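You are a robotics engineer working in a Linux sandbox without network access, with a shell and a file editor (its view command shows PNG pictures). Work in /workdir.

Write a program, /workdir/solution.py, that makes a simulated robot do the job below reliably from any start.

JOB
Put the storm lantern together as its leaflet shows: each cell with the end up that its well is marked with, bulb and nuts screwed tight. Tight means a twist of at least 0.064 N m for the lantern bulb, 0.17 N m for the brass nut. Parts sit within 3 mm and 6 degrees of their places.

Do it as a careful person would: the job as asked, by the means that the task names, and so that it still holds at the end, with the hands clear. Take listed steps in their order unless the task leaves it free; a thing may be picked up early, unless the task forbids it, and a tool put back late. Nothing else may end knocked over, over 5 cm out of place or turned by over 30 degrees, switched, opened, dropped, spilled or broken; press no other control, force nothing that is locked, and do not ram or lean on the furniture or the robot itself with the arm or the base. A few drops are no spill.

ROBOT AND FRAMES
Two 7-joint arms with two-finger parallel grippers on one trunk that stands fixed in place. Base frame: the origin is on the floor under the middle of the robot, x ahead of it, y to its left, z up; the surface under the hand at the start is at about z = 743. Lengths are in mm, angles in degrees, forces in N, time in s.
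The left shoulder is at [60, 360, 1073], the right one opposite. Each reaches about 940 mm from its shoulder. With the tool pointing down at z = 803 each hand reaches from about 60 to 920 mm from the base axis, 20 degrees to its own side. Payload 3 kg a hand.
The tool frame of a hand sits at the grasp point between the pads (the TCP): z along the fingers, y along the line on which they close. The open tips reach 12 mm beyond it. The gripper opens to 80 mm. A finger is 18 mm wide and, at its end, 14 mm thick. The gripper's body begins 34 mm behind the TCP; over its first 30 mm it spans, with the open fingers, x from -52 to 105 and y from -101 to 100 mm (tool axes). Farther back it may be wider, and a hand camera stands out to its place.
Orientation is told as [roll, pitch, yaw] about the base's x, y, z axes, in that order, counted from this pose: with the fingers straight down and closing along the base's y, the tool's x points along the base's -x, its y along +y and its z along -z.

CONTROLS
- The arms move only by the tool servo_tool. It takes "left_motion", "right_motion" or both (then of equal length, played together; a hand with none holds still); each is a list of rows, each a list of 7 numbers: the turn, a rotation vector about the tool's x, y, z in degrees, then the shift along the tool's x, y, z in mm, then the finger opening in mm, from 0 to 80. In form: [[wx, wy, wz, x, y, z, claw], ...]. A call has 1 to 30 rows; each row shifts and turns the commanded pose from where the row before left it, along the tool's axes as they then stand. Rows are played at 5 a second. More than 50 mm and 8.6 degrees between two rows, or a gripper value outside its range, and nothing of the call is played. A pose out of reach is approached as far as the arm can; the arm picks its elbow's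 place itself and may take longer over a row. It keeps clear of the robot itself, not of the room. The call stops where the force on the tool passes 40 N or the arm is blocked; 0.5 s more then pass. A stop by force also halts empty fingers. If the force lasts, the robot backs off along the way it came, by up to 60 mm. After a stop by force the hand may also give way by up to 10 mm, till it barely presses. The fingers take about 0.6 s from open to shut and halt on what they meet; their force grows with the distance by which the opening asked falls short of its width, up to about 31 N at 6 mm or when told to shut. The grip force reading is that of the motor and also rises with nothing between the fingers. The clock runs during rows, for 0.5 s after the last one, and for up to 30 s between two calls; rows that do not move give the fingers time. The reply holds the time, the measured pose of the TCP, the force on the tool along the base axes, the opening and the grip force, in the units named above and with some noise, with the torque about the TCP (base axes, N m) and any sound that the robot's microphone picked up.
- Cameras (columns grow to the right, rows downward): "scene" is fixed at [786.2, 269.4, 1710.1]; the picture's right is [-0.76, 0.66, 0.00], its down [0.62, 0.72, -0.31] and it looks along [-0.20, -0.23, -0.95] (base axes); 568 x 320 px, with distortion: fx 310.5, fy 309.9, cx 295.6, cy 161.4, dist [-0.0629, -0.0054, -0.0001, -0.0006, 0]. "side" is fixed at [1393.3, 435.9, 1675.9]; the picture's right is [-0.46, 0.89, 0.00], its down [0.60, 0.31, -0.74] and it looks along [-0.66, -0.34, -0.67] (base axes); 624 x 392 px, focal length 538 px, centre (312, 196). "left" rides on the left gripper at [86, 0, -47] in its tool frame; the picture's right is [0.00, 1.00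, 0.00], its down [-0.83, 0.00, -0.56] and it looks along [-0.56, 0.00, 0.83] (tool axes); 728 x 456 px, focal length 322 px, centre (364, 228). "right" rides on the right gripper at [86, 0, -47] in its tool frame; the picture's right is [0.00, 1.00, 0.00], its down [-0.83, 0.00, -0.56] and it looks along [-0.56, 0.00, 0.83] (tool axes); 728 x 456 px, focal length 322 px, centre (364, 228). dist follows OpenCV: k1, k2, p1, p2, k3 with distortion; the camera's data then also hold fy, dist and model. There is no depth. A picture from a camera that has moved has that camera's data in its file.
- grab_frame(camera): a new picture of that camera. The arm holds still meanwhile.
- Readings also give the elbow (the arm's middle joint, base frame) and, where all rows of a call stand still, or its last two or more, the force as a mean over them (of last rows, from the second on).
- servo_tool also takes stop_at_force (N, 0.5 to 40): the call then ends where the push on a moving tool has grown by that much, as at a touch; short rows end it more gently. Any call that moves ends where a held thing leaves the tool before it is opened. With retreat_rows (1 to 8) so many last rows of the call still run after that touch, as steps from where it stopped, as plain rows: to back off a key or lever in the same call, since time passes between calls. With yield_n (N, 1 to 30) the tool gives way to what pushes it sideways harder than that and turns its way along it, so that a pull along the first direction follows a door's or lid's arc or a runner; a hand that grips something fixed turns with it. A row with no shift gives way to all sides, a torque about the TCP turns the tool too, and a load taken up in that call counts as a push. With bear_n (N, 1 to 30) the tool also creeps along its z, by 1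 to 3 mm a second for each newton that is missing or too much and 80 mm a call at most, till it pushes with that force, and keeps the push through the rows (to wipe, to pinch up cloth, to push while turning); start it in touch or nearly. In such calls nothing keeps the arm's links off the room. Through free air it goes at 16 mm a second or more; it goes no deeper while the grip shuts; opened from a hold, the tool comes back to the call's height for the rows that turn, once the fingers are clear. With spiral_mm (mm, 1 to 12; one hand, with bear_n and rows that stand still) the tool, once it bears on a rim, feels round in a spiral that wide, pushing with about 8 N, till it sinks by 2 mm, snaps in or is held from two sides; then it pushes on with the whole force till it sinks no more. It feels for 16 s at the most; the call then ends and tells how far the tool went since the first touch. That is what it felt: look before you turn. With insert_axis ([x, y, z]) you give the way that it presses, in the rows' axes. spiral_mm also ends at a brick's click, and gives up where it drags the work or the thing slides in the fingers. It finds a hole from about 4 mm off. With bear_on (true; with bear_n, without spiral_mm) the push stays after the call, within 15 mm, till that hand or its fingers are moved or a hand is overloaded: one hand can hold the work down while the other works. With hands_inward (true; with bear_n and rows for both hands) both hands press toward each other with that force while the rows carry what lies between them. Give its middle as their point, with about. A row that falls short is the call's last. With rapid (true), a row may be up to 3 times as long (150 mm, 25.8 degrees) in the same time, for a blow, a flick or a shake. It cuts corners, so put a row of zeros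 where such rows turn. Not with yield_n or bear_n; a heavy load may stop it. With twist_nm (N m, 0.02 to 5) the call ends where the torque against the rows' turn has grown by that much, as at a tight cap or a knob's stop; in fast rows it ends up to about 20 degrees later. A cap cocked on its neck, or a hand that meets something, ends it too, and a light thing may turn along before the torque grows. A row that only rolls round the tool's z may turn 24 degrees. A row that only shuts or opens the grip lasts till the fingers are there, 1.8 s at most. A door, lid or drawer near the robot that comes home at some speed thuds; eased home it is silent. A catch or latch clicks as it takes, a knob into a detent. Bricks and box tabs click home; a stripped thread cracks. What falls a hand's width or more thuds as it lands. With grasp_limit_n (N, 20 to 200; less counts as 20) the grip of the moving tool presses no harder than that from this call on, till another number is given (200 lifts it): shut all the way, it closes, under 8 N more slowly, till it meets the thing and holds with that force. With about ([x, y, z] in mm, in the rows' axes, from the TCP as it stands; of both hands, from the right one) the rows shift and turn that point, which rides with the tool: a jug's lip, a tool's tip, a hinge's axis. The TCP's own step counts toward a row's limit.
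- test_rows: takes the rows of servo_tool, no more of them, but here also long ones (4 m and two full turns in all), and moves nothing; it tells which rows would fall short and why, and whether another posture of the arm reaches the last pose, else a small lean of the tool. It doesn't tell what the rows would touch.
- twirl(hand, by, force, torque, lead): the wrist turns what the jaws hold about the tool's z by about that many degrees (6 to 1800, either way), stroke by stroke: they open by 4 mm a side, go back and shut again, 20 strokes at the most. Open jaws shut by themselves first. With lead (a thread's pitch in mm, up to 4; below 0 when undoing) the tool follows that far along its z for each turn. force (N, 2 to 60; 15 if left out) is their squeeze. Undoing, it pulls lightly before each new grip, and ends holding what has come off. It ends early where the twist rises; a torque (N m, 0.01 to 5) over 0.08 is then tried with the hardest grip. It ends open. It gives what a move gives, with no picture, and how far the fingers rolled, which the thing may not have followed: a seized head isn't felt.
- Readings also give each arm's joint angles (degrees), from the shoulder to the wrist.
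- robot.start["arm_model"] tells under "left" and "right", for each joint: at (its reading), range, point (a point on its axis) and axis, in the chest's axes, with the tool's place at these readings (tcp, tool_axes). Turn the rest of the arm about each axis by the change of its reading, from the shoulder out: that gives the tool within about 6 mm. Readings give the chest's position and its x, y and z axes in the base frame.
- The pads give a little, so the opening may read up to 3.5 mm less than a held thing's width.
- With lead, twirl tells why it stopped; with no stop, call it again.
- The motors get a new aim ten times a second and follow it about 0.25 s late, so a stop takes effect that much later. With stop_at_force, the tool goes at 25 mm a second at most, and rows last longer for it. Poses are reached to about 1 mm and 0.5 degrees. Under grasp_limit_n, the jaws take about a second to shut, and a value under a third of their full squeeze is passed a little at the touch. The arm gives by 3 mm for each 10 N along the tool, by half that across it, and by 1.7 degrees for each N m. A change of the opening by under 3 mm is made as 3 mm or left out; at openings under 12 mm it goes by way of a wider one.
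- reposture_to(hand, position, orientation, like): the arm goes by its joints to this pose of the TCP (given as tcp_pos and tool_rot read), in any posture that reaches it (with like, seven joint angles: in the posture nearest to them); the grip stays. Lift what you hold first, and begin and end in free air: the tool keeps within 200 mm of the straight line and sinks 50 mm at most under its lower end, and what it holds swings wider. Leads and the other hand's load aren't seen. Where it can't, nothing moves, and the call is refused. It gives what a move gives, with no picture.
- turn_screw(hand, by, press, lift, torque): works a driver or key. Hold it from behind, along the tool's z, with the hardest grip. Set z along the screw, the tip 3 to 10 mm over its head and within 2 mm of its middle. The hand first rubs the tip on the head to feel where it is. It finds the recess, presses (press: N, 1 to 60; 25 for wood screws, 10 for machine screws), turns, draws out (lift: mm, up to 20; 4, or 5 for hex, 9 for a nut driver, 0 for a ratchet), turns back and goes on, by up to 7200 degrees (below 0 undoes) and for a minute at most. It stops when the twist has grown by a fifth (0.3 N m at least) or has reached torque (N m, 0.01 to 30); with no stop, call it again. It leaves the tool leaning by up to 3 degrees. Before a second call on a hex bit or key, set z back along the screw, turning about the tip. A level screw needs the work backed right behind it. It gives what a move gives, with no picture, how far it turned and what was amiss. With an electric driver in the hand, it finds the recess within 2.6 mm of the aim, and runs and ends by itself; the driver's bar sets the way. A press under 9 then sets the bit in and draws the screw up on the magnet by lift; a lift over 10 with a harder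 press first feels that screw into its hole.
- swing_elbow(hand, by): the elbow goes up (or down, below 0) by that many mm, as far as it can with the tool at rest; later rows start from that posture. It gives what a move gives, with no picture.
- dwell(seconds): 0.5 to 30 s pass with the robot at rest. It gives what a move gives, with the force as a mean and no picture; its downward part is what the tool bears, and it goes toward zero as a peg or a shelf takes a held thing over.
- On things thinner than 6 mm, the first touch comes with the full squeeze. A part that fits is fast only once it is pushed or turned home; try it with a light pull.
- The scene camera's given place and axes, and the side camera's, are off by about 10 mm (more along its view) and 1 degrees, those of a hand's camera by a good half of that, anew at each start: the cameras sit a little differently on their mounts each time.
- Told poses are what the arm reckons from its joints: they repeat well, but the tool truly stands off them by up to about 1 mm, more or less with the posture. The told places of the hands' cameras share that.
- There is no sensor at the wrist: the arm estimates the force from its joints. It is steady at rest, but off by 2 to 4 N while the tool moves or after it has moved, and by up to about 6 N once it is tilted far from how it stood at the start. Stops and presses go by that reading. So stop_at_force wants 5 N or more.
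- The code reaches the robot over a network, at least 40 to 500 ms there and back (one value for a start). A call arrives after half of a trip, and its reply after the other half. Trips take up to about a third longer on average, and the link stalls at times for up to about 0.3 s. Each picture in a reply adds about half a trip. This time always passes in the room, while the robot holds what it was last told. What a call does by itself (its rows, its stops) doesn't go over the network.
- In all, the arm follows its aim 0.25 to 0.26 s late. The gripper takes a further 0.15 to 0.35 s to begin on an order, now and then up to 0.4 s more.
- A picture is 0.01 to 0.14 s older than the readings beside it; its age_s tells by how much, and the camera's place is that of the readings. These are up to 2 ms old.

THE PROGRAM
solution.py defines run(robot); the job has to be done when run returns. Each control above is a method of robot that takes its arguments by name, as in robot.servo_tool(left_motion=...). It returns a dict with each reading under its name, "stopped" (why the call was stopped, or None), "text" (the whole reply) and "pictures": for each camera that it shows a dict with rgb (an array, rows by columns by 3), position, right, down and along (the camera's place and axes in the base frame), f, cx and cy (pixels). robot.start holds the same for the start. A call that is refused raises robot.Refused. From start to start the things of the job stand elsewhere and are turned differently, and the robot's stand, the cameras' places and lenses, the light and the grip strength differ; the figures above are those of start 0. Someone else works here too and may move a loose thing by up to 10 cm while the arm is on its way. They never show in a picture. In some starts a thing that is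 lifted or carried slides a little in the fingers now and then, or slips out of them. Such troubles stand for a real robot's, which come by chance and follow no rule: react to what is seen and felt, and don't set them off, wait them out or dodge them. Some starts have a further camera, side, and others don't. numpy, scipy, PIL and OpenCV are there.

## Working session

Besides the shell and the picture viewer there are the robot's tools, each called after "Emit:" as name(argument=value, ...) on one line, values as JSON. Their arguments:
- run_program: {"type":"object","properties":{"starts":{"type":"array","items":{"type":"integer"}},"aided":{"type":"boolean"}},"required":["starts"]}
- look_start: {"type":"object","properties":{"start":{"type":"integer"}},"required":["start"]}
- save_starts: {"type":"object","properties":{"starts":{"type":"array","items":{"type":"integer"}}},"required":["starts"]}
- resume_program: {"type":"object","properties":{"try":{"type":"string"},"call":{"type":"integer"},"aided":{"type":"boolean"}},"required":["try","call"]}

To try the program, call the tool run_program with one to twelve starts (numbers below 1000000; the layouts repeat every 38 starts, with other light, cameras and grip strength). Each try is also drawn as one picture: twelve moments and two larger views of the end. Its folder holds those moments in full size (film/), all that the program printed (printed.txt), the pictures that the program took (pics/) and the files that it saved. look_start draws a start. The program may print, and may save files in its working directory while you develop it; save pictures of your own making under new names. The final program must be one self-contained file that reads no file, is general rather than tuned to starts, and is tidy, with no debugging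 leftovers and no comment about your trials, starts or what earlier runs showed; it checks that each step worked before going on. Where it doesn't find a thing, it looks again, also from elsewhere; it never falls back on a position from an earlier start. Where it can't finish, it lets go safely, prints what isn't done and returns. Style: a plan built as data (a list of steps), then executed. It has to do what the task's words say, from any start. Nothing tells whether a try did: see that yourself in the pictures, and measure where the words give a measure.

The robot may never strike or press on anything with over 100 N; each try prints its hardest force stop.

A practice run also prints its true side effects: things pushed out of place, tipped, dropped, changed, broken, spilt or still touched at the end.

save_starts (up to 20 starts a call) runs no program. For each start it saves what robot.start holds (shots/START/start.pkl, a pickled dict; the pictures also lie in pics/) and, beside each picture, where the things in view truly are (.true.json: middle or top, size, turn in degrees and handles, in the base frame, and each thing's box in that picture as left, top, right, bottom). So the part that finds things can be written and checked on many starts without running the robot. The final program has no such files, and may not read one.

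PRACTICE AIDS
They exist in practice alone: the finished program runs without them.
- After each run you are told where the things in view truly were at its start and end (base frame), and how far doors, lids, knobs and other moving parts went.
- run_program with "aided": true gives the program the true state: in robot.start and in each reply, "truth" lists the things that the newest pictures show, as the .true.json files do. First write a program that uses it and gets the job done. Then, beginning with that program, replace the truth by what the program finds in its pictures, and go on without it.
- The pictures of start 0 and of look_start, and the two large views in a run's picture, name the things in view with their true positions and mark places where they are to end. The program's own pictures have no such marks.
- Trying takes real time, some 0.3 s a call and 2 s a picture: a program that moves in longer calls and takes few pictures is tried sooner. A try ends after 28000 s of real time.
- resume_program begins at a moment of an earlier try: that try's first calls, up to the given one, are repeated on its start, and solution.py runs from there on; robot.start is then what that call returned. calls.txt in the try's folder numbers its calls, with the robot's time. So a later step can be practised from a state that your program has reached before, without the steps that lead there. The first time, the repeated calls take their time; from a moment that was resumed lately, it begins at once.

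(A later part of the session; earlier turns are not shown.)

```bash
cd /workdir/dev; cat p4_bench.py p5_plan.py
```

```text
# ---------------------------------------------------------------- the bench

SURVEY_SPOTS = [(330, 130), (560, 130), (790, 130), (790, -60), (560, -60), (330, -60), (480, -230), (760, -230)]
TABLE_MIDDLE = (580, -50)
GAZE = unit((-0.56, 0.0, 0.83))
HIGH = TABLE + ROD_TOP + 22     # what is carried above this clears the rods
LOOKOUT = 105.0                 # from a grasp back to where the part is looked at first


class Bench:
    """What is known of the things on the table, and how to get about among them."""

    def __init__(self, robot):
        self.robot = robot
        self.arms = [Arm(robot, 'left'), Arm(robot, 'right')]
        self.base = None
        self.parts = []
        self.border = None
        self.marks = []

    def other(self, arm):
        return self.arms[1 - self.arms.index(arm)]

    def standing(self, *but):
        """The base and the parts that are not in a hand."""
        skipped = [*but, *(arm.held for arm in self.arms)]
        return [part for part in [self.base, *self.parts] if part and part not in skipped]

    def obstacles(self, *but):
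        return np.concatenate([part.cloud for part in self.standing(*but)] + [np.zeros((1, 3))])

    def lantern(self):
        return [part for part in self.standing() if part.placed]

    def near(self, point, *but):
        return [part.thing for part in self.standing(*but) if np.linalg.norm(part.middle - point) < 250]

    def move_base(self, motion):
        for part in self.lantern():
            part.pose = motion @ part.pose

    # -- room to move

    def overhang(self, corners):
        """How deep the corners reach into the unknown: a slope that rises round the place where the parts lie."""
        if self.border is None:
            return 0.0
        outside = (corners[:, :2] @ self.border[:, :2].T + self.border[:, 2]).max(axis=1)
        return float(max(0, (np.minimum(1.7 * (outside - 30), 280) + TABLE - corners[:, 2]).max()))

    def clear(self, arm, tool, points, room):
        boxes = arm.boxes()
        corners = hand_corners(tool, boxes)
        if corners[:, 2].min() < TABLE + room or hand_gap(tool, boxes, points) < room:
            return False
        joints = arm.posture(tool)
        return joints is not None and arm.link_gap(joints, points) > room / 2

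    def travel(self, arm, goal):
        """Go up, across above whatever stands between, and down to the goal."""
        points, start = self.obstacles(), arm.aim
        ends = max(self.overhang(hand_corners(pose, arm.boxes())) for pose in (start, goal))
        for height in np.arange(min(start[2, 3], goal[2, 3]), 1200, 20):
            a, b = (at_height(pose, max(height, pose[2, 3])) for pose in (start, goal))
            if arm.posture(b) is None:
                break
            way = arm.crossing(a, b)
            if all(self.clear(arm, pose, points, 16) and self.overhang(hand_corners(pose, arm.boxes())) <= ends
                   for pose in [a, *way]):
                return arm.move(a, *way, goal)
        raise Trouble(f'no clear way for the {arm.side} arm')

    def rest_pose(self, arm):
        return shift(360, np.sign(arm.shoulder[1]) * 490, 1190) @ downward(0)

    def parked(self, arm):
        return distance(arm.tool, self.rest_pose(arm)) < 10

    def park(self, arm):
        if arm.wound():
            DEBUG('wound', arm.side, arm.joints)
            arm.follow([at_height(arm.aim, max(arm.aim[2, 3], 1150))])
            if arm.tool[2, 3] > 1080:
                arm.reposture(self.rest_pose(arm))
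                DEBUG('unwound', arm.joints, P(arm.tool))
        if not self.parked(arm):
            self.travel(arm, self.rest_pose(arm))

    def go(self, arm, goal):
        """Travel with the other arm out of the way."""
        self.park(self.other(arm))
        if arm.wound():
            self.park(arm)
        self.travel(arm, goal)
        DEBUG('went', arm.side, arm.joints.round().astype(int).tolist())

    # -- looking

    def viewpoint(self, arm, target, yaw, lean, reach, floor):
        """A pose with the target in the middle of the picture and the whole hand above `floor`, or None."""
        outward = bearing(target - arm.shoulder)
        for extra in (0, 12, 24, 36, 48):
            pose = turn(-extra * heading(outward + 90)) @ downward(yaw, lean)
            pose = moved(pose, target - apply(pose, CAMERA + reach * GAZE))
            gaze = pose[:3, :3] @ GAZE
            pose = moved(pose, gaze / gaze[2] * max(0, floor - hand_corners(pose, arm.boxes())[:, 2].min()))
            if gaze[2] < -0.5 and arm.posture(pose) is not None and arm.posture(moved(pose, 40 * Z)) is not None:
                return pose
        return None

    def look_down(self, arm, spot, yaw=0.0):
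        """A wide picture of the table round a spot, if the arm can take one."""
        pose = self.viewpoint(arm, np.r_[spot[:2], TABLE], yaw, -30, 300, TABLE + 270)
        if pose is None:
            return []
        self.go(arm, pose)
        return [arm.look()]

    def set_up_camera(self, arm, views):
        """Look at the base from all round and learn from it how the camera sits."""
        side, target = np.sign(arm.shoulder[1]), apply(self.base.pose, (0, 0, 57))
        outward, views = bearing(target - arm.shoulder), list(views)
        for stations in (((85, 0, 240), (40, 10, 250), (0, -25, 250), (-45, 0, 330), (-95, 0, 240)),
                         ((-70, -15, 280), (-20, 5, 260), (20, -10, 300), (65, -15, 280))):
            for yaw, lean, reach in stations:
                pose = self.viewpoint(arm, target, outward + side * yaw, lean, reach, TABLE + ROD_TOP + 25)
                if pose is not None:
                    self.go(arm, pose)
                    views.append(arm.look())
            pose, agreement = calibrate(arm, self.base.pose, views)
            if agreement > 0.75:
                self.base.pose = pose
                return views
        raise Trouble(f'the {arm.side} camera does not show the base clearly')

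    def sweep(self):
        """Wide pictures of the whole table, by camera; sights the base in them."""
        views = {arm: [] for arm in self.arms}
        for yaw in (0, 50):
            for arm, spots in zip(self.arms, (SURVEY_SPOTS[:5], SURVEY_SPOTS[3:])):
                for spot in spots:
                    for view in self.look_down(arm, spot, yaw * np.sign(arm.shoulder[1])):
                        views[arm].append(view)
                        seen = None if self.base else sight_base(view, spot, 260, np.arange(0, 90, 6))
                        if seen is not None:
                            self.base = Part(KINDS['base'], upright(seen, TABLE), placed=True)
            if self.base:
                return views
        raise Trouble('the base is not in sight')

    def survey(self):
        """Find the base, set up both cameras on it, find the parts and read the marks of the wells."""
        self.base, self.parts = None, []
        wide = self.sweep()
        views = [view for arm in self.arms[::-1] for view in self.set_up_camera(arm, wide[arm])]
        survey, kinds = Survey(views, TABLE_MIDDLE, 440), list(KINDS.values())[1:]
        for kind in kinds:
            found = survey.find(kind, kind.tilts[:1], kind.count, self.standing())
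            if len(found) < kind.count or min(part.score for part in found) < 0.72:
                found = survey.find(kind, kind.tilts, kind.count, self.standing())
            self.parts += found
        self.marks = [self.read_mark(corner, views) for corner in CORNERS]
        for kind in kinds:
            if kind.holds and sum(part.kind is kind for part in self.parts) < kind.count:
                self.parts += self.search(kind, self.standing())
        self.border = ConvexHull(self.obstacles()[:-1, :2]).equations
        DEBUG('survey', self.marks, P(self.base.pose), [(p.kind.name[-4:], round(p.score, 2)) for p in self.parts])

    def read_mark(self, corner, views):
        """+1 or -1: the sign printed beside the well in that corner."""
        spots = np.array([(0, 3), (0, -3), (3, 0), (-3, 0), (4, 4), (-4, -4), (4, -4), (-4, 4)])
        spots = apply(self.base.pose, np.c_[spots + np.multiply(corner, 40), np.full(len(spots), DECK)])
        upright = level = 0.0
        for view in views:
            if np.linalg.norm(view.camera[:3, 3] - spots[0]) < 330 and view.shows(spots, [self.base.thing]).all():
                light = view.sample(view.project(spots))[:, 0]
                light = light - np.median(light[4:])
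                upright, level = upright + light[:2].mean(), level + light[2:4].mean()
        return 1 if upright > 0.55 * level else -1

    def sight_lantern(self, views, load=None):
        """Refit the lantern, as far as it is built, to pictures in which the hand may hold a load."""
        was = self.base.pose
        self.move_base(upright(self.base.pose, TABLE) @ inverse(self.base.pose))
        firm = [part for part in self.lantern() if not part.kind.round]
        for view in views:
            view.blockers = [(load.kind.shape, view.tool @ view.arm.hold)] if load else []
        best, motion = 0.0, None
        for reach in (4, 11):
            change, score = fit([part.thing for part in firm], views, self.base.pose, (0.15, 0.15, 2, 3, 3, 0.7),
                                self.near(self.base.middle, *firm), reach)
            best, motion = (score, change) if score > best + 0.03 else (best, motion)
            if best > 0.55:
                break
        for view in views:
            view.blockers = []
        if best < 0.28:
            raise Trouble('the lantern does not show where it stood')
        self.move_base(motion)
        DEBUG('lantern', (inverse(was) @ self.base.pose)[:3, 3], P(self.base.pose), best, reach)

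    def confirm(self, part, views):
        """Refit a loose part to new pictures; returns whether they show it where it was."""
        was = part.pose
        if rate(part, views, self.standing(part)) > part.kind.least_score:
            return True
        DEBUG('not confirmed', part.kind.name, P(was), P(part.pose), part.score)
        part.pose = was
        return False

    def search(self, kind, known, last=None):
        """Look for a part that is none of the known ones: round its last place, then all over the table."""
        rounds = [(SURVEY_SPOTS, TABLE_MIDDLE, 440, yaw) for yaw in (25, -25)]
        if last is not None:
            rounds.insert(0, ([last + 45 * heading(angle) for angle in (0, 120, 240)], last, 170, 0))
        views, found = [], []
        for spots, middle, half, yaw in rounds:
            arms = sorted((arm for arm in self.arms if not arm.held),
                          key=lambda arm: np.linalg.norm(arm.shoulder[:2] - middle[:2]))
            for spot in spots:
                views += self.look_down(arms[0], spot, yaw) or self.look_down(arms[-1], spot, yaw)
            found = Survey(views, middle, half).find(kind, kind.tilts, 1, known)
            DEBUG('search', kind.name, half, [(P(p.pose), p.score) for p in found])
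            if found and found[0].score > kind.least_score + 0.15:
                break
        return found

    def seek(self, part):
        """Find a part that is not where it was."""
        found = self.search(part.kind, self.standing(part), part.middle)
        if not found:
            self.parts.remove(part)
            raise Trouble(f'the {part.kind.name} is not in sight')
        part.pose = found[0].pose


# ---------------------------------------------------------------- choosing grips

@dataclass
class Grasp:
    arm: Arm
    hold: np.ndarray            # the part's pose in the tool frame
    width: float
    opening: float
    cost: float


@dataclass
class Route:
    """How a part gets into the hand that puts it in: straight, or by way of the other hand or the table."""
    part: Part
    grasp: Grasp                # None where the part is in a hand already
    cost: float = 0.0
    take: np.ndarray = None     # the other hand's hold
    lay: np.ndarray = None      # where the part is put down to be taken anew


def levelled(pose):
    """The pose of a round part, spun so that its y axis is level."""
    return pose @ turn(bearing(-pose[2, :2] if np.hypot(*pose[2, :2]) > 0.03 else pose[0, :2]) * Z)


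def strain(arm, tool, joints):
    """Cost of a posture near the end of the arm's reach or of a joint's range."""
    stretch = np.linalg.norm(tool[:3, 3] - 207 * tool[:3, 2] - arm.shoulder)
    return 0.004 * stretch + 0.12 * max(0, stretch - 755) + 0.25 * max(0, 30 - arm.joint_room(joints))


class Planner:
    """Chooses grips and tool poses that keep the hands clear of everything else."""

    def __init__(self, bench):
        self.bench = bench

    def grasps(self, arm, part, options):
        """Which of the (hold, width) options the arm can take the part with where it lies, the best first."""
        points, own = self.bench.obstacles(part), part.cloud
        close = points[np.linalg.norm(points - part.middle, axis=1) < 260]
        pose = levelled(part.pose) if part.kind.round else part.pose
        found = [self.rate_grasp(arm, part, pose @ inverse(hold), width, points, close, own) for hold, width in options]
        return sorted(filter(None, found), key=lambda grasp: grasp.cost)

    def rate_grasp(self, arm, part, tool, width, points, close, own):
        lean = angle_between(tool[:3, 2], -Z)
        if lean > 57 or abs(tool[2, 1]) > 0.3:
            return None
        opening = min(OPEN, width + 16)
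        sink = max(0, TABLE + 1.5 - hand_corners(tool, finger_boxes(opening))[:, 2].min())
        tool = tool @ shift(0, 0, sink / tool[2, 2])
        joints = arm.posture(tool) if sink < 6 else None
        if joints is None or hand_gap(tool, finger_boxes(opening), own) < 0.8:
            return None
        way = [tool, tool @ shift(0, 0, -30), tool @ shift(0, 0, -65), tool @ shift(0, 0, -LOOKOUT),
               moved(tool, 50 * Z), moved(tool @ shift(0, 0, -LOOKOUT), 60 * Z)]
        gap = min(hand_gap(pose, finger_boxes(opening), close) for pose in way)
        if gap < 6:
            opening -= 8
            gap = min(hand_gap(pose, finger_boxes(opening), close) for pose in way) - 1
        if gap < 1.5 or arm.link_gap(joints, points) < 10 or arm.posture(at_height(tool, TABLE + 240)) is None:
            return None
        sight = segment_gap(apply(way[1], CAMERA), part.middle, close) if len(close) else 40
        cost = (0.15 * lean + max(0, 14 - gap) + 0.4 * max(0, 20 - sight) + strain(arm, tool, joints)
                + 0.2 * self.bench.overhang(hand_corners(tool, finger_boxes(opening))))
        return Grasp(arm, inverse(tool) @ part.pose, width, opening, cost)

    def seating(self, arm, hold, width, place):
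        """(cost, spin about the seat's axis, height above the seat to let go at), or None."""
        base, kind, points = self.bench.base.pose, place.kind, self.bench.obstacles(place.part)
        seat, drops = base @ place.seat, place.drops
        points = points[(np.linalg.norm(points[:, :2] - seat[:2, 3], axis=1) < 170) & (points[:, 2] > TABLE + DECK - 4)]
        local = apply(inverse(base), points)
        rods = (local[:, 2] > DECK + 10) & (np.hypot(np.abs(local[:, 0]) - ROD_X, local[:, 1]) < 4)
        rods &= np.linalg.norm(points[:, :2] - seat[:2, 3], axis=1) > 5
        boxes, best = finger_boxes(width + 7), None
        over = max(40, HIGH + 3 - apply(seat, kind.shape.cloud)[:, 2].min())
        spins = range(0, 360, 5 if kind.round else 180)
        if place.thread:
            spins = place.thread.stroke / 2 - bearing(inverse(hold)[:3, 0]) + np.array([0, 180])
        for spin in spins:
            tool = seat @ turn(spin * Z) @ inverse(hold)
            joints = arm.posture(tool)
            if joints is None or arm.posture(moved(tool, over * Z)) is None:
                continue
            cost = strain(arm, tool, joints)
            if place.thread:
                cost += 0.2 * max(0, place.thread.stroke + 60 - arm.roll_room(joints))
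            room = min(hand_gap(moved(tool, rise * Z), boxes, points[rods]) for rise in range(drops[-1], 130, 25))
            for drop in drops[::-1]:
                pose = moved(tool, drop * Z)
                room = min(room, hand_gap(pose, boxes, points[rods]))
                if room < 3.5 or hand_gap(pose, boxes, points[~rods & (local[:, 2] < 150 if place.thread else True)]) < 1.3:
                    break
                option = cost + 0.3 * drop + max(0, 11 - room), spin, drop
                best = min(option, best or option)
        return best

    def meeting(self, giver, give, take, width):
        """Tool poses (giver's, taker's) for passing a part from one hold to the other, or None."""
        taker, best = self.bench.other(giver), None
        hand, boxes = hand_shape(width + 16).cloud, finger_boxes(width + 16)
        middle = (giver.shoulder + taker.shoulder) / 2 + (440, 0, 70)
        for spin in range(0, 360, 90):
            between = spun_like(take, np.eye(4)) @ turn(spin * Z) @ inverse(spun_like(give, np.eye(4)))
            room = min(hand_gap(pose, boxes, hand) for pose in (between, inverse(between)))
            if room < 1.0:
                continue
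            for swing in (90, 65):
                for roll in range(0, 360, 30):
                    pose = shift(middle) @ turn(-np.sign(taker.shoulder[1]) * swing * Z) @ turn(90 * Y) @ turn(roll * Z)
                    pair = (giver, pose @ between), (taker, pose)
                    postures = [arm.posture(tool) for arm, tool in pair]
                    if any(joints is None for joints in postures):
                        continue
                    cost = sum(strain(arm, tool, joints) + 0.02 * abs(joints[6] - arm.limits[6].mean())
                               + 3 * max(0, tool[2, 2]) for (arm, tool), joints in zip(pair, postures))
                    cost += 0.5 * max(0, 8 - room) + 4 * abs(between[1, 1])
                    if best is None or cost < best[0]:
                        best = cost, pose @ between, pose
        return best and best[1:]

    def route(self, part, place):
        """The cheapest way to get the part into a hand that can seat it, without putting it down, or None."""
        kind, routes = part.kind, []
        straight = place.straight_holds()
        final, width = straight[0]
        for arm in self.bench.arms:
            if not kind.round:
                for grasp in self.grasps(arm, part, straight):
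                    seating = self.seating(arm, grasp.hold, width, place)
                    routes += [Route(part, grasp, grasp.cost + seating[0])] if seating else []
                continue
            seating = self.seating(arm, final, width, place)
            if not seating:
                continue
            routes += [Route(part, grasp, grasp.cost + seating[0]) for grasp in self.grasps(arm, part, straight)[:1]]
            if part.pose[2, 2] * place.seat[2, 2] < 0.5:
                giver, tried = self.bench.other(arm), []
                for grasp in self.grasps(giver, part, [option for option in kind.holds if option[1] == width]):
                    sort = np.round(inverse(grasp.hold)[2, [0, 2, 3]] * (5, 5, 0.2)).tolist()
                    if sort not in tried:
                        tried.append(sort)
                        if self.meeting(giver, grasp.hold, final, width):
                            routes.append(Route(part, grasp, grasp.cost + seating[0] + 15, take=final))
                            break
        return min(routes, key=lambda route: route.cost, default=None)

    def spots(self, part):
        """Free places on the table for a part, the handiest first."""
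        bench, radius = self.bench, np.hypot(*(part.cloud - part.middle)[:, :2].T).max()
        points = bench.obstacles(part)[:-1, :2]
        grid = np.mgrid[200:950:20, -450:350:20].reshape(2, -1).T
        inside = -(grid @ bench.border[:, :2].T + bench.border[:, 2]).max(axis=1) - radius
        room = cKDTree(points).query(grid)[0] - radius
        reach = np.sort([np.linalg.norm(grid - arm.shoulder[:2], axis=1) for arm in bench.arms], axis=0)
        cost = (0.5 * np.maximum(0, 50 - room) + 0.3 * np.maximum(0, 25 - inside) + 0.2 * np.maximum(0, reach[0] - 730)
                + 0.1 * np.maximum(0, reach[1] - 740) + 0.01 * np.linalg.norm(grid - part.middle[:2], axis=1))
        order = [k for k in np.argsort(cost) if room[k] > 12 and inside[k] > max(-30, 15 - radius)]
        chosen = []
        for spot in grid[order]:
            if all(np.linalg.norm(spot - other) > 45 for other in chosen):
                chosen.append(spot)
        return chosen[:8]

    def lay_down(self, arm, part, hold, width, wanted):
        """A pose on the table for the part, held like this, at which `wanted()` comes true; or None."""
        was, points = part.pose, self.bench.obstacles(part)
        try:
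            for spot in self.spots(part):
                options = []
                for tilt in part.kind.tilts:
                    for yaw in range(0, 360, 30):
                        part.pose = shift(spot, TABLE) @ turn(yaw * Z) @ part.kind.resting(tilt)
                        if tilt % 180:
                            part.pose = part.pose @ turn(-bearing(hold[2, :2]) * Z)
                        grasp = self.rate_grasp(arm, part, part.pose @ inverse(hold), width, points, points, part.cloud)
                        options += [(grasp.cost, part.pose)] if grasp else []
                    if options:
                        break
                for _, part.pose in sorted(options, key=lambda option: option[0])[:4]:
                    if wanted():
                        return part.pose
        finally:
            part.pose = was
        return None

    def shifting(self, part, wanted):
        """A route that lays the part elsewhere on the table, so that `wanted()` comes true; or None."""
        grasps = [grasp for arm in self.bench.arms for grasp in self.grasps(arm, part, part.kind.holds)[:2]]
        for grasp in sorted(grasps, key=lambda grasp: grasp.cost):
            lay = self.lay_down(grasp.arm, part, grasp.hold, grasp.width, wanted)
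            if lay is not None:
                return Route(part, grasp, grasp.cost, lay=lay)
        return None

    def next_route(self, parts, place):
        """How to go on with getting one of the parts to the seat: straight, by the table, or by making room."""
        routes = list(filter(None, (self.route(part, place) for part in parts)))
        routes = routes or list(filter(None, (self.shifting(part, lambda: self.route(part, place)) for part in parts)))
        if routes:
            return min(routes, key=lambda route: route.cost)

        def within_grasp(part):
            return any(self.grasps(arm, part, part.kind.holds) for arm in self.bench.arms)
        pairs = [(np.linalg.norm(part.middle - other.middle), part, other)
                 for part in parts if not within_grasp(part) for other in self.bench.standing(*parts) if not other.placed]
        for _, part, other in sorted(pairs, key=lambda pair: pair[0])[:3]:
            route = self.shifting(other, lambda: within_grasp(part))
            if route:
                return route
        return None

    def onward(self, arm, place):
        """How to go on with a part that is in a hand already."""
        part, (final, width) = arm.held, place.straight_holds()[0]
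        if part.kind is place.kind:
            if arm.hold[2, 2] * place.seat[2, 2] < -0.9 and self.seating(arm, arm.hold, arm.width, place):
                return Route(part, None)
            if (part.kind.round and abs(arm.width - width) < 4 and self.meeting(arm, arm.hold, final, width)
                    and self.seating(self.bench.other(arm), final, width, place)):
                return Route(part, None, take=final)
        return Route(part, None, lay=self.anywhere(arm))

    def anywhere(self, arm):
        """A pose on the table for the held part: at rest if the hand can lay it so, else as it hangs."""
        part = arm.held
        pose = self.lay_down(arm, part, arm.hold, arm.width, lambda: True)
        if pose is None:
            pose = moved(part.pose, np.r_[self.spots(part)[0] - part.middle[:2], TABLE - part.cloud[:, 2].min()])
        return pose

    def nearer_base(self):
        """A pose for the base that brings both rods within an arm's easy reach, or None if they are."""
        base = self.bench.base

        def stretch(pose):
            rods = apply(pose, [(ROD_X, 0, 0), (-ROD_X, 0, 0), (0, 35, 0), (0, -35, 0)])[:, :2]
            return min(np.linalg.norm(rods - arm.shoulder[:2], axis=1).max() for arm in self.bench.arms)
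        if stretch(base.pose) < 790:
            return None
        others = cKDTree(self.bench.obstacles(base)[:, :2])
        options = [moved(base.pose, far * heading(way)) @ turn(yaw * Z)
                   for far in (25, 35, 44) for way in range(0, 360, 10) for yaw in (-24, -12, 0, 12, 24)]
        outline = base.kind.shape.cloud[::7]
        return min(options, key=lambda pose: max(stretch(pose), 770)
                   + 3 * max(0, 12 - others.query(apply(pose, outline)[:, :2])[0].min()))
```

```bash
cd /workdir/dev; cat p6_hands.py p7_job.py p8_run.py
```

```text
# ---------------------------------------------------------------- handling parts

def raised(arm, tool):
    """The pose, lifted so that the hand and its load are above the rods."""
    return moved(tool, max(0, HIGH - hand_corners(tool, arm.boxes())[:, 2].min()) * Z)


class Hands:
    """Takes parts up, passes them from hand to hand and puts them down."""

    def __init__(self, bench):
        self.bench, self.planner = bench, Planner(bench)

    def close_on(self, arm, part, width):
        arm.grip(0)
        DEBUG('closed', part.kind.name, arm.width, arm.reply[arm.side + '_finger_force'], arm.force)
        if not -5 < arm.width - width < 3:
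            arm.grip(width + 16)
            raise Trouble(f'the fingers shut to {arm.width:.0f} mm on the {part.kind.name}')
        arm.held, arm.hold, arm.held_width = part, inverse(arm.tool) @ part.pose, arm.width

    def let_go(self, arm, room=8.0):
        arm.held = None
        arm.grip(arm.width + room)

    def withdraw(self, arm, back=30.0):
        out = arm.aim @ shift(0, 0, -back)
        stopped = arm.follow([out, raised(arm, out)])
        if stopped:
            raise Trouble(f'the {arm.side} arm {stopped}')

    def pick(self, part, grasp):
        """Take a part from the table; returns False where it turns out to lie elsewhere."""
        bench, arm, planned, views = self.bench, grasp.arm, part.pose, []

        def tool(back):
            return part.pose @ inverse(grasp.hold) @ shift(0, 0, -back)
        arm.opening = grasp.opening
        bench.go(arm, raised(arm, tool(LOOKOUT)))
        for way in ((), (LOOKOUT, 40)):
            if way:
                arm.move(*map(tool, way))
            views.append(arm.look())
            there = bench.confirm(part, views)
            DEBUG('pick look', part.kind.name, P(part.pose), part.score)
            if not there or distance(planned, part.pose) > 4:
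                self.withdraw(arm, 0)
                if not there:
                    bench.seek(part)
                return False
        if arm.follow([tool(30), tool(0)], step=5, stop_at_force=8):
            raise Trouble(f'the fingers met something on their way to the {part.kind.name}')
        self.close_on(arm, part, grasp.width)
        arm.move(moved(arm.aim, 45 * Z), step=15)
        self.regard(arm, arm.look())
        arm.move(raised(arm, arm.aim))
        return True

    def regard(self, arm, view):
        """Measure in a picture how the part sits in the fingers."""
        part = arm.held
        for reach, slack in ((6, 1), (24, 3)):
            spread = slack * np.array([1.0, 3.0, 1.5, 2.0, 0.4, 1.0])
            motion, score = fit([(part.kind.shape, view.tool @ arm.hold)], [view], view.tool, spread, reach=reach)
            change = inverse(view.tool) @ motion @ view.tool
            DEBUG('regard', part.kind.name, change[:3, 3], turn_between(np.eye(4), change), score)
            if score > part.kind.least_score:
                arm.hold = spun_like(change @ arm.hold, arm.hold) if part.kind.round else change @ arm.hold
                part.pose = arm.tool @ arm.hold
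                return
        raise Trouble(f'it does not show how the {part.kind.name} sits in the fingers')

    def pass_on(self, giver, take):
        """Pass the held part to the other hand; returns that arm."""
        bench, part, taker = self.bench, giver.held, self.bench.other(giver)
        poses = self.planner.meeting(giver, giver.hold, take, giver.width)
        if not poses:
            raise Trouble(f'the {part.kind.name} cannot be passed on as it is held')
        bench.go(giver, poses[0])
        self.regard(giver, giver.look())
        hold = spun_like(take, inverse(poses[1]) @ part.pose)
        taker.opening, seen, views = giver.width + 16, part.pose, []
        bench.travel(taker, seen @ inverse(hold) @ shift(0, 0, -170))
        for back in (75, 30):
            taker.move(seen @ inverse(hold) @ shift(0, 0, -back))
            views.append(taker.look())
            motion, score = fit([(part.kind.shape, seen)], views, taker.tool, (1, 1, 0, 2, 2, 2),
                                [(hand_shape(giver.width), giver.tool)], reach=8)
            DEBUG('pass', (inverse(taker.tool) @ motion @ taker.tool)[:3, :3] @ Z, (motion @ seen - seen)[:3, 3], score)
            seen = spun_like(motion @ seen, seen)
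        if score < part.kind.least_score or taker.follow([seen @ inverse(hold)], step=5, stop_at_force=8):
            taker.move(taker.aim @ shift(0, 0, -120))
            raise Trouble(f'the {taker.side} hand cannot get at the {part.kind.name}')
        part.pose = seen
        self.close_on(taker, part, giver.width)
        self.let_go(giver, 16)
        giver.move(giver.aim @ shift(0, 0, -130))
        self.regard(taker, taker.look())
        return taker

    def put_down(self, arm, pose):
        """Set the held part on the table."""
        part = arm.held

        def tool(rise):
            return moved(pose, rise * Z) @ inverse(arm.hold)
        self.bench.go(arm, raised(arm, tool(30)))
        arm.move(tool(30))
        self.regard(arm, arm.look())
        arm.move(tool(8))
        arm.follow([tool(-2)], step=1.5, stop_at_force=6)
        self.let_go(arm, 12)
        part.pose = pose
        self.withdraw(arm)

    def fetch(self, place):
        """Get a part for the place into a hand that can seat it; returns that arm."""
        bench, kind = self.bench, place.kind
        for _ in range(7):
            arm = next((arm for arm in bench.arms if arm.held), None)
            if arm:
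                route = self.planner.onward(arm, place)
            else:
                if all(part.placed for part in bench.parts if part.kind is kind):
                    bench.parts += bench.search(kind, bench.standing())
                loose = [part for part in bench.parts if part.kind is kind and not part.placed]
                route = self.planner.next_route(loose, place)
                if not route:
                    raise Trouble(f'no hand can get at the {kind.name}' if loose else f'no {kind.name} is in sight')
                arm = route.grasp.arm
                DEBUG('route', route.part.kind.name, arm.side, P(route.part.pose), route.cost, route.grasp.width, route.take is not None, route.lay is not None)
                if not self.pick(route.part, route.grasp):
                    continue
            if route.lay is None:
                return arm if route.take is None else self.pass_on(arm, route.take)
            self.put_down(arm, route.lay)
        raise Trouble(f'no hand can bring the {kind.name} to its place')

    def back_off(self):
        """Take both hands clear of whatever they are at; returns the parts that have left the fingers."""
        bench, lost, reply = self.bench, [], self.bench.robot.dwell(seconds=1)
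        for arm in bench.arms:
            arm.take(reply)
            arm.aim = arm.tool
            if arm.held and arm.width < arm.held_width - 4:
                lost.append(arm.held)
                arm.held = None
        for arm in sorted(bench.arms, key=lambda arm: bool(arm.held)):
            if distance(arm.tool, bench.other(arm).tool) < 120:
                self.withdraw(arm, 130)
            elif not bench.parked(arm):
                self.withdraw(arm, 0 if arm.held else 30)
        return lost

    def recover(self):
        for part in self.back_off():
            self.bench.seek(part)

    def retire(self):
        """Put down what is held, and park both arms."""
        self.back_off()
        for arm in self.bench.arms:
            if arm.held:
                self.put_down(arm, self.planner.anywhere(arm))
        for arm in self.bench.arms:
            self.bench.park(arm)


# ---------------------------------------------------------------- the job

class Job:
    """The actions that the plan's steps are made of."""

    def __init__(self, bench):
        self.bench, self.hands = bench, Hands(bench)

    def seat(self, place):
        return self.bench.base.pose @ place.seat

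    def height(self, arm, place):
        """Of the held part above its seat."""
        if arm.width < arm.held_width - 4:
            raise Trouble(f'the {place.kind.name} has left the fingers')
        return arm.held.pose[2, 3] - self.seat(place)[2, 3]

    # -- getting there

    def approach(self, arm, place, hold, spin):
        """Come over the place from above, looking again and again at the lantern and at what the hand holds."""
        bench, views = self.bench, []

        def tool(aside, rise):
            pose = moved(self.seat(place) @ turn(spin * Z), (place.entry + rise) * Z)
            return pose @ inverse(arm.hold if arm.held else hold) @ shift(0, aside, 0)
        bench.go(arm, raised(arm, tool(*place.looks[0])))
        bench.sight_lantern([arm.look()], arm.held)
        for look in place.looks:
            arm.move(tool(*look))
            views.append(arm.look())
            if arm.held:
                self.hands.regard(arm, views[-1])
            bench.sight_lantern(views, arm.held)
        arm.move(tool(0, 3))

    def reach(self, place):
        """The arm whose open fingers are round the part in its place; one is brought there if none is."""
        hold, width = place.straight_holds()[0]
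        for arm in self.bench.arms:
            if distance(arm.tool, self.seat(place) @ inverse(hold)) < 30:
                return arm
        options = [(self.hands.planner.seating(arm, hold, width, place), arm) for arm in self.bench.arms]
        seating, arm = min(options, key=lambda option: option[0] or (np.inf,))
        if not seating:
            raise Trouble(f'no hand can get at the {place.kind.name}')
        _, spin, drop = seating
        arm.opening = width + 9
        self.approach(arm, place, hold, spin)
        if arm.follow([moved(arm.aim, (drop - place.entry - 3) * Z)], step=4, stop_at_force=8):
            raise Trouble(f'the fingers met something on their way to the {place.kind.name}')
        return arm

    def down_to(self, arm, place, rise, speed, force):
        """Feel the held part down to a height above its seat; returns the height that it gets to."""
        stopped = arm.follow([moved(arm.aim, (rise - self.height(arm, place)) * Z)], step=speed, stop_at_force=force)
        DEBUG('down', rise, stopped and stopped[:30], self.height(arm, place), arm.force)
        return self.height(arm, place)

    def enter(self, place):
        """Fetch a part and feel it into its guide; returns the arm and the height to let go at."""
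        arm = self.hands.fetch(place)
        seating = self.hands.planner.seating(arm, arm.hold, arm.width, place)
        if not seating:
            raise Trouble(f'the {place.kind.name} cannot be put in as it is held')
        _, spin, drop = seating
        self.approach(arm, place, arm.hold, spin)
        if self.down_to(arm, place, place.entry - 7, 1.2, 6) > place.entry - 1.5:
            arm.play([[0.0] * 6 + [arm.opening]] * 3, bear_n=8, spiral_mm=3)
            DEBUG('spiral', arm.reply['text'][-300:], self.height(arm, place), (arm.tool - arm.aim)[:3, 3])
            arm.aim = arm.tool
            if self.height(arm, place) > place.entry - 1.5:
                raise Trouble(f'the {place.kind.name} does not go in')
        return arm, drop

    def leave_in(self, arm, place):
        place.part = arm.held
        self.hands.let_go(arm, 8)
        place.part.pose, place.part.placed = self.seat(place), True

    # -- checking

    def rise_in_picture(self, view, place):
        """How far the picture shows the part above its seat; None if it does not show it there."""
        bench, seat, fits = self.bench, self.seat(place), []
        others = [part.thing for part in bench.lantern() if part is not place.part]
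        for rise in (0, 4, 8):
            pose = moved(seat, rise * Z)
            motion, score = fit([(place.kind.shape, pose)], [view], shift(pose[:3, 3]), (1, 1, 0.5, 0.3, 0.3, 3), others, 8)
            fits.append((score, (motion @ pose - seat)[2, 3]))
        score, rise = max(fits)
        DEBUG('inspect', place.kind.name, score, rise, colour_share(Part(place.kind, seat), [view], others))
        return rise if score > place.kind.least_score else None

    def inspect(self, arm, place):
        """Take the hand off and see that the part is in its seat, if need be from a second side."""
        self.hands.withdraw(arm)
        for aside in (0, 70, -140):
            if aside:
                arm.move(arm.aim @ shift(0, aside, 0))
            view = arm.look()
            self.bench.sight_lantern([view])
            rise = self.rise_in_picture(view, place)
            if rise is not None and rise < 4:
                return
        raise Trouble(f'the {place.kind.name} does not show in its seat')

    # -- actions

    def put_in(self, place):
        arm, drop = self.enter(place)
        if self.height(arm, place) > drop + 6:
            self.down_to(arm, place, drop + 4, 4, 12)
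        height = self.down_to(arm, place, drop or -6, 1.2, 26 if self.height(arm, place) > drop + 6 else 12)
        if height > drop + 3:
            raise Trouble(f'the {place.kind.name} sticks {height:.0f} mm above its seat')
        self.leave_in(arm, place)
        if place.kind is not KINDS['cell']:
            self.inspect(arm, place)

    def press_home(self, place):
        """Push a cell down with the shut fingers, which tells its height as well."""
        arm = self.reach(place)
        top = place.part.cloud[:, 2].max() + FINGER_REACH
        arm.move(at_height(arm.aim, top + 30))
        arm.grip(0)
        arm.follow([at_height(arm.aim, top + 3)], step=4, stop_at_force=8)
        arm.follow([at_height(arm.aim, top - 8)], step=1.5, stop_at_force=22)
        rise = arm.tool[2, 3] - top
        DEBUG('press', rise, arm.force)
        if not -5 < rise < 3:
            raise Trouble(f'the cell is felt {rise:.0f} mm above its seat')
        self.inspect(arm, place)

    def start_thread(self, place):
        """Set a part on its thread: bear lightly on it and turn till it has slid down to where that begins."""
        arm, _ = self.enter(place)
        seat = self.seat(place)
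        for _ in range(3):
            arm.follow([seat @ turn(-angle * Z) @ inverse(seat) @ arm.aim for angle in range(5, 40, 5)], bear_n=5)
            height = self.height(arm, place)
            DEBUG('run on', height, arm.force, arm.reply['stopped'])
            if height < place.thread.length + 1.5:
                break
        if height > place.thread.length + 6:
            raise Trouble(f'the {place.kind.name} does not get down to its thread')
        self.leave_in(arm, place)

    def stroke(self, arm, place, most):
        """Turn the part on by one stroke; returns how far the fingers rolled, and whether the twist rose."""
        thread, seat = place.thread, self.seat(place)
        across = seat @ downward(180 if seat[:3, 0] @ arm.tool[:3, 0] > 0 else 0)
        rise = max(0, thread.length - place.turns * thread.pitch)
        arm.move(moved(across @ turn(-thread.stroke / 2 * Z), (rise + thread.grip) * Z))
        by = max(20.0, min(most, thread.stroke, arm.roll_room(arm.joints) - 25))
        rolled, tight = arm.twirl(by=float(by), lead=thread.pitch, torque=thread.torque)
        place.turns += rolled / 360
        DEBUG('twirl', by, rolled, tight, place.turns, (inverse(seat) @ arm.tool)[:3, 3], arm.force, arm.joints[6], TRUE(arm, place))
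        return rolled, tight

    def run_down(self, place):
        """Screw a nut down till it all but touches: tightened alone, it would tip the hood."""
        arm, goal = self.reach(place), place.thread.turns - 0.8
        while place.turns < goal - 0.03:
            if self.stroke(arm, place, 360 * (goal - place.turns))[1]:
                raise Trouble(f'the {place.kind.name} jams after {place.turns:.1f} turns')
        self.inspect(arm, place)

    def tighten(self, place):
        """Screw the part down until the twist has risen to the torque and a further try hardly turns it."""
        arm, was_tight = self.reach(place), False
        while place.turns < place.thread.turns + 2:
            rolled, tight = self.stroke(arm, place, 360)
            if tight and was_tight and rolled < 15:
                if place.turns < place.thread.turns - 2:
                    raise Trouble(f'the {place.kind.name} jams after {place.turns:.1f} turns')
                return self.inspect(arm, place)
            was_tight = tight
        raise Trouble(f'the {place.kind.name} does not come tight')


# ---------------------------------------------------------------- the plan

@dataclass
class Thread:
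    pitch: float
    length: float       # from where it catches down to the seat
    torque: float       # asked of the wrist: about twice what counts as tight
    stroke: float       # how far the hand can roll among the other parts
    grip: float         # height of the TCP above the part's underside while it is turned

    @property
    def turns(self):
        return self.length / self.pitch


@dataclass
class Place:
    """Where a part belongs, in the frame of the base, and how it gets there."""
    kind: Kind
    seat: np.ndarray
    entry: float                            # height above the seat at which the part meets its guide
    drops: tuple = (0,)                     # heights above the seat at which it may be let go
    looks: tuple = ((0, 45), (0, 8))        # where to aim from: aside along the tool's y, and above the entry
    thread: Thread = None
    part: Part = None                       # what has been put there
    turns: float = 0.0                      # how far that has been screwed

    def straight_holds(self):
        """The holds with which an upright hand seats the part."""
        return [(hold, width) for hold, width in self.kind.holds if hold[2, 2] * self.seat[2, 2] < -0.99]


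@dataclass
class Step:
    title: str
    action: callable
    place: Place
    done: bool = False


def build_plan(marks):
    """The leaflet's steps, with each cell turned as its well is marked."""
    ends = {1: ('plus', shift(0, 0, 7.2)), -1: ('minus', shift(0, 0, 68) @ turn(180 * X))}
    past_it = ((120, 40), (-120, 40), (0, 10))
    lid = Place(KINDS['battery lid'], shift(0, 0, DECK), ROD_TOP - DECK, looks=past_it)
    cone = Place(KINDS['reflector cone'], shift(0, 0, 73.8), 18, (0, 2, 4, 6))
    bulb = Place(KINDS['bulb'], shift(0, 0, 79.7), 12.3, thread=Thread(2.8, 8.6, 0.13, 104, 48))
    globe = Place(KINDS['globe'], shift(0, 0, 73.4), 17, looks=((0, 70), (0, 8)))
    hood = Place(KINDS['hood'], shift(0, 0, 143.4), 22, looks=past_it)
    first, second = (Place(KINDS['brass nut'], shift(x, 0, 154.5), 17.5, (6,), thread=Thread(1, 6.4, 0.3, 128, 21))
                     for x in (ROD_X, -ROD_X))
    plan = []
    for mark, corner in sorted(zip(marks, CORNERS), reverse=True):
        end, seat = ends[mark]
        well = Place(KINDS['cell'], shift(np.multiply(corner, WELL_XY), 0) @ seat, 41, (2, 4, 6, 9, 12, 15, 18, 21, 24))
        plan += [Step(f'put in a cell with its {end} end up', Job.put_in, well),
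                 Step('press that cell home', Job.press_home, well)]
    return plan + [
        Step('put on the battery lid', Job.put_in, lid),
        Step('put on the reflector cone', Job.put_in, cone),
        Step('set the bulb in its socket', Job.start_thread, bulb),
        Step('screw the bulb tight', Job.tighten, bulb),
        Step('put on the globe', Job.put_in, globe),
        Step('put on the hood', Job.put_in, hood),
        Step('set the first nut on its rod', Job.start_thread, first),
        Step('run the first nut down', Job.run_down, first),
        Step('set the second nut on its rod', Job.start_thread, second),
        Step('screw the second nut tight', Job.tighten, second),
        Step('screw the first nut tight', Job.tighten, first)]


def attempt(robot, hands, title, action, *arguments):
    """Try an action up to four times, getting clear in between; returns whether it worked."""
    for number in range(4):
        try:
            if number:
                hands.recover()
            action(*arguments)
            return True
        except (Trouble, robot.Refused) as trouble:
            print(f'Trouble as I {title}: {trouble}.')
            DEBUG('TROUBLE', TRACE())
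    return False


def run(robot):
    bench = Bench(robot)
    job = Job(bench)
    if attempt(robot, job.hands, 'look over the table', bench.survey):
        plan = build_plan(bench.marks)
        for step in plan:
            DEBUG('STEP', step.title, MARK(plan))
            step.done = attempt(robot, job.hands, step.title, step.action, job, step.place)
            if not step.done:
                break
        left = [step.title for step in plan if not step.done]
    else:
        left = ['the whole job']
    attempt(robot, job.hands, 'take the hands clear', job.hands.retire)
    print('Not done: ' + '; '.join(left) + '.' if left else 'The lantern is put together.')
```

```bash
cd /workdir/dev; cat dbg.py deep.py res.py t6.py mock.py L.py; ls /workdir /workdir/runs | head -100; ls /tmp/*.py
```

```text
import pickle as _pk, time as _tm, os as _os, traceback as _tb
_VIEWS=[]; _LOG=open('log.txt','w')
def DEBUG(*a):
    print('%.0f'%max(x.reply['t'] for x in _B[0].arms), '#%d'%(len(_VIEWS)-1), *[np.round(x,2) if isinstance(x,(float,np.ndarray,np.floating)) else x for x in a],file=_LOG,flush=True)
def look(self):
    r=self.robot.grab_frame(camera=self.side); pic=r['pictures'][self.side]
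    v=View(self,pic)
    _VIEWS.append(dict(side=self.side,tool=self.tool.copy(),width=self.width,pic={k:pic[k] for k in pic if k!='rgb'},t=self.reply['t'],mount=self.mount_error.copy(),
        jpg=cv2.imencode('.png',np.asarray(pic['rgb']))[1],truth=r.get('truth'),
        held=self.held and (self.held.kind.name,self.hold.copy()),tag=TAG[0],parts=_B and [(p.kind.name,p.pose.copy(),p.placed) for p in _B[0].standing()]))
    v.n=len(_VIEWS)-1
    return v
Arm.look=look
TAG=['']; _B=[]
def SAVE():
    _pk.dump(_VIEWS,open('views.pkl','wb'))
def STATE(b,name):
    _pk.dump(dict(t=max(a.reply['t'] for a in b.arms),base=b.base.pose,parts=[(p.kind.name,p.pose,p.placed) for p in b.parts],border=b.border,marks=b.marks,mount=[a.mount_error for a in b.arms],
      arms=[(a.opening,a.held and b.parts.index(a.held),a.hold,a.aim) for a in b.arms]),open(name+'.pkl','wb'))
    DEBUG('STATE',name)
def RESTORE(b,f):
    d=_pk.load(open(f,'rb')); b.base=Part(KINDS['base'],d['base'],True); b.parts=[Part(KINDS[n],p,pl) for n,p,pl in d['parts']]; b.border=d['border']; b.marks=d['marks']
    for a,m,(o,h,hold,aim) in zip(b.arms,d['mount'],d['arms']): a.mount_error=m; a.opening=o; a.held=None if h is None else b.parts[h]; a.hold=hold
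def P(p): return '[%.1f %.1f %.1f|t%.1f y%.1f]'%(*p[:3,3],angle_between(p[:3,2],Z),bearing(p[:3,0]))

def TRUE(arm,place):
    if not _DEEP[0] or place.turns<place.thread.turns-1.7: return ''
    arm.look(); return [(t['name'][-4:],t['yaw'],t['centre'][2],t['tilt']) for t in _VIEWS[-1]['truth'] or [] if t['name'] in('brass nut','lantern hood') and t['centre'][2]>800]
_DEEP=[0]

def TRACE(): return str(__import__('sys').exc_info()[1])+' @ '+' < '.join('%s:%d'%(f.name,f.lineno) for f in _tb.extract_tb(__import__('sys').exc_info()[2])[::-1])
def MARK(plan):
    b=_B[0]; k=sum(s.done for s in plan); TAG[0]=plan[k].title
    _pk.dump(dict(t=max(a.reply['t'] for a in b.arms),base=b.base.pose,parts=[(p.kind.name,p.pose,p.placed) for p in b.parts],border=b.border,marks=b.marks,mount=[a.mount_error for a in b.arms],
      arms=[(a.opening,a.held and b.parts.index(a.held),a.hold,a.aim) for a in b.arms],k=k,calls=_N[0],
      places=[(0,0)]*_K[0]+[(s.place and s.place.part in b.parts and [b.parts.index(s.place.part)],s.place and s.place.turns) for s in plan]),open('k%02d.pkl'%(k+_K[0]),'wb'))
    return 'k%d call %d'%(k+_K[0],_N[0])
_K=[0]
_N=[0]
class _Counted:
    def __init__(s,r): s.r=r
    def __getattr__(s,n):
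        v=getattr(s.r,n)
        if n in('start','Refused'): return v
        def f(**k):
            out=v(**k); _N[0]+=1
            snd=__import__('re').findall(r'[^\n]*(?:sound|microphone|thud|click|crack|hear)[^\n]*',out.get('text',''))
            if out.get('stopped') and not k.get('stop_at_force') and n!='twirl' or snd: DEBUG('CALL',_N[0],n,out.get('stopped'),snd)
            return out
        return f
_run=run; _init=Bench.__init__
def _binit(s,r): _init(s,r); _B[:]=[s]
Bench.__init__=_binit
def run(robot):
    t=_tm.time()
    try: _run(_Counted(robot))
    except Exception: print(_tb.format_exc()[-900:])
    finally: SAVE(); print('real %.0f cpu %.0f'%(_tm.time()-t,_tm.process_time()))
_DEEP[0]=1

def RESUME(run,k):
    global build_plan
    f='/workdir/runs/%s/k%02d.pkl'%(run,k); d=_pk.load(open(f,'rb')); _K[0]=k; _N[0]=d['calls']; bp=build_plan
    def clean(p):
        q=p.copy(); q[:3,:3]=Rotation.from_matrix(p[:3,:3]).as_matrix(); return q
    def survey(b):
        RESTORE(b,f)
        for p in [b.base,*b.parts]: p.pose=clean(p.pose)
    def plan(marks):
        pl=bp(marks)
        for s,(i,t) in zip(pl,d['places']):
            if i: s.place.part=_B[0].parts[i[0]]; s.place.turns=t
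        return pl[k:]
    Bench.survey=survey; build_plan=plan
def run(robot):
    b=Bench(robot); _B[:]=[b]
    try:
        RESTORE(b,'/workdir/runs/024_start3/k11.pkl'); job=Job(b); h=job.hands
        place=build_plan(b.marks)[11].place; seat=job.seat(place)
        a=min(b.arms,key=lambda a:distance(a.tool,seat)); a.aim=a.tool; a.opening=a.width
        import re
        def tr(s):
            t=a.reply['text']; a.look(); print('%.1f'%a.reply['t'],s,P(inverse(seat)@a.tool),a.force,[(int(t['yaw']),int(t['centre'][2])) for t in _VIEWS[-1]['truth'] or [] if t['name'] in('lantern base','lantern bulb') and t['centre'][2]>800],re.findall('heard.*',t) or '',(a.reply['stopped'] or '')[11:18])
        across = seat @ downward(180 if seat[:3, 0] @ a.tool[:3, 0] > 0 else 0)
        for k,(tw,sp) in enumerate([(0.2,21)]*9+[(0.15,4)]*3+[(0.18,4),(0.2,4),(0.25,4),(0.3,4),(0.35,4),(0.4,4),(0.5,4)]):
            a.follow([moved(across @ turn(-52 * Z), (48+max(0,8.4-.8*k)) * Z)],swing=8 if k==0 or k>8 else 22) if k==0 or k>8 else (a.play([[0,0,-21.,0,0,0,a.opening]]*5), setattr(a,'aim',a.tool), a.follow([moved(across @ turn(-52 * Z), (48+max(0,8.4-.8*k)) * Z)]))
            a.opening=0.
            a.play([[0.]*7]+[[0,0,sp,0,0,0,0]]*(105//sp),twist_nm=tw); tr('tw %.2f sp %d'%(tw,sp))
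            a.aim=a.tool; a.grip(38)
    except Exception: print(_tb.format_exc()[-700:])
    finally: SAVE()
exec(open('/workdir/dev/L.py').read())
def DEBUG(*a): pass
for _f in ('p4_bench','p5_plan'): exec(compile(open(f'/workdir/dev/{_f}.py').read(),_f,'exec'),globals())
class Rob: pass
def bench(s):
    r=Rob(); r.start=pickle.load(open(f'/workdir/shots/{s}/start.pkl','rb')); b=Bench(r)
    for t in truth(s):
        n=[k for k in KINDS if t['name'] in (k,'lantern '+k)]
        if not n: continue
        k=KINDS[n[0]]
        if n[0]=='base': b.base=Part(k,tpose(t),True)
        elif n[0]=='bulb': b.parts.append(Part(k,shift(t['centre'][:2],743)@turn(t['yaw']*Z)@k.resting(90)))
        else: b.parts.append(Part(k,shift(t['centre'][:2],743)@turn(t['yaw']*Z)))
    b.border=ConvexHull(b.obstacles()[:-1,:2]).equations
    return b
import sys,pickle,time; sys.path.insert(0,'/workdir'); sys.path.insert(0,'/workdir/dev')
from ds import *
from mont import mont
for _f in ('p0_head','p1_geom','p2_shapes','p2_parts','p2_view','p2_find','p3_arm'):
    exec(compile(open(f'/workdir/dev/{_f}.py').read(),_f,'exec'),globals())
np.set_printoptions(precision=2,suppress=True,linewidth=170)
class FA:
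    def __init__(s,side): s.side=side; s.mount_error=np.zeros(6)
def loadviews(f):
    arms={s:FA(s) for s in ('left','right')}; out=[]
    for d in pickle.load(open(f,'rb')):
        a=arms[d['side']]; a.tool=d['tool']; a.width=d['width']
        v=View(a,d['pic']); v.tag=d.get('tag'); v.raw=d['pic']['rgb']; v.joints=d.get('joints'); v.d=d; out.append(v)
    return arms,out
def sno(f): return int(f.split('start')[1].split('/')[0])
def tpose(t):
    return shift(t['centre'][:2],t['foot_top_z'][0])@turn(t['yaw']*Z)
def draw(v,items,centre=None,half=100,scale=3,gamma=.7,others=()):
    if centre is None: centre=apply(items[0][1],[0,0,min(items[0][0].height/2,40)])
    u=v.project(np.array([centre]))[0].round().astype(int)
    M=np.array([[scale,0,-(u[0]-half)*scale],[0,scale,-(u[1]-half)*scale]],float)
    im=cv2.warpAffine((255*(v.raw[...,::-1]/255.)**gamma).astype(np.uint8),M,(int(2*half*scale),)*2,flags=cv2.INTER_CUBIC)
    for sh,po in items:
        p,_=sh.edges(apply(inverse(po),v.camera[:3,3])); P=apply(po,p); P=P[v.shows(P,others)]
        for q in v.project(P)@M[:,:2].T+M[:,2]: cv2.circle(im,tuple((q*16).round().astype(int)),14,(0,0,255),-1,cv2.LINE_AA,4)
    return im
def calviews(f):
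    arms,V=loadviews(f); C=pickle.load(open('/workdir/dev/cal.pkl','rb'))
    for s,a in arms.items(): a.mount_error,a.base=C[sno(f),s]
    for v in V: v.mask_fingers()
    return arms,V
def runviews(r):
    arms={s:FA(s) for s in ('left','right')}; out=[]
    for d in pickle.load(open(f'/workdir/runs/{r}/views.pkl','rb')):
        a=FA(d['side']); a.mount_error=d['mount']; a.tool=d['tool']; a.width=d['width']; a.hold=d['held'] and d['held'][1]
        d['pic']['rgb']=cv2.imdecode(d['jpg'],1)
        v=View(a,d['pic']); v.tag=d.get('tag'); v.raw=d['pic']['rgb']; v.d=d; v.n=len(out); out.append(v)
    return out
def P(p): return '[%.1f %.1f %.1f|t%.1f y%.1f]'%(*p[:3,3],angle_between(p[:3,2],Z),bearing(p[:3,0]))
/workdir:
__pycache__
dev
lst.py
mont.py
pics
runs
shots
solution.py
start0

/workdir/runs:
003_start0
004_start0
005_start0
006_start0
007_start0
007_start34
008_start1
008_start12
008_start16
008_start2
008_start23
008_start25
008_start27
008_start31
008_start4
008_start5
008_start7
008_start9
009_start0
009_start34
010_start0
011_start0
012_start0
013_start0
014_start0
015_start0
016_start0
017_start0
018_start0
019_start0
020_start0
021_start0
022_start0
022_start1
022_start10
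022_start11
022_start12
022_start2
022_start3
022_start4
022_start5
022_start6
022_start7
022_start8
023_start7
024_start0
024_start1
024_start10
024_start11
024_start12
024_start13
024_start2
024_start3
024_start4
024_start6
024_start7
024_start8
025_start3
026_start3
027_start3
028_start3
029_start0
/tmp/s1.py
/tmp/t1.py
/tmp/t10.py
/tmp/t11.py
/tmp/t2.py
/tmp/t3.py
/tmp/t4.py
/tmp/t5.py
/tmp/t6.py
/tmp/t7.py
/tmp/t8.py
/tmp/t9.py
/tmp/v1.py
/tmp/v2.py
/tmp/v3.py
```

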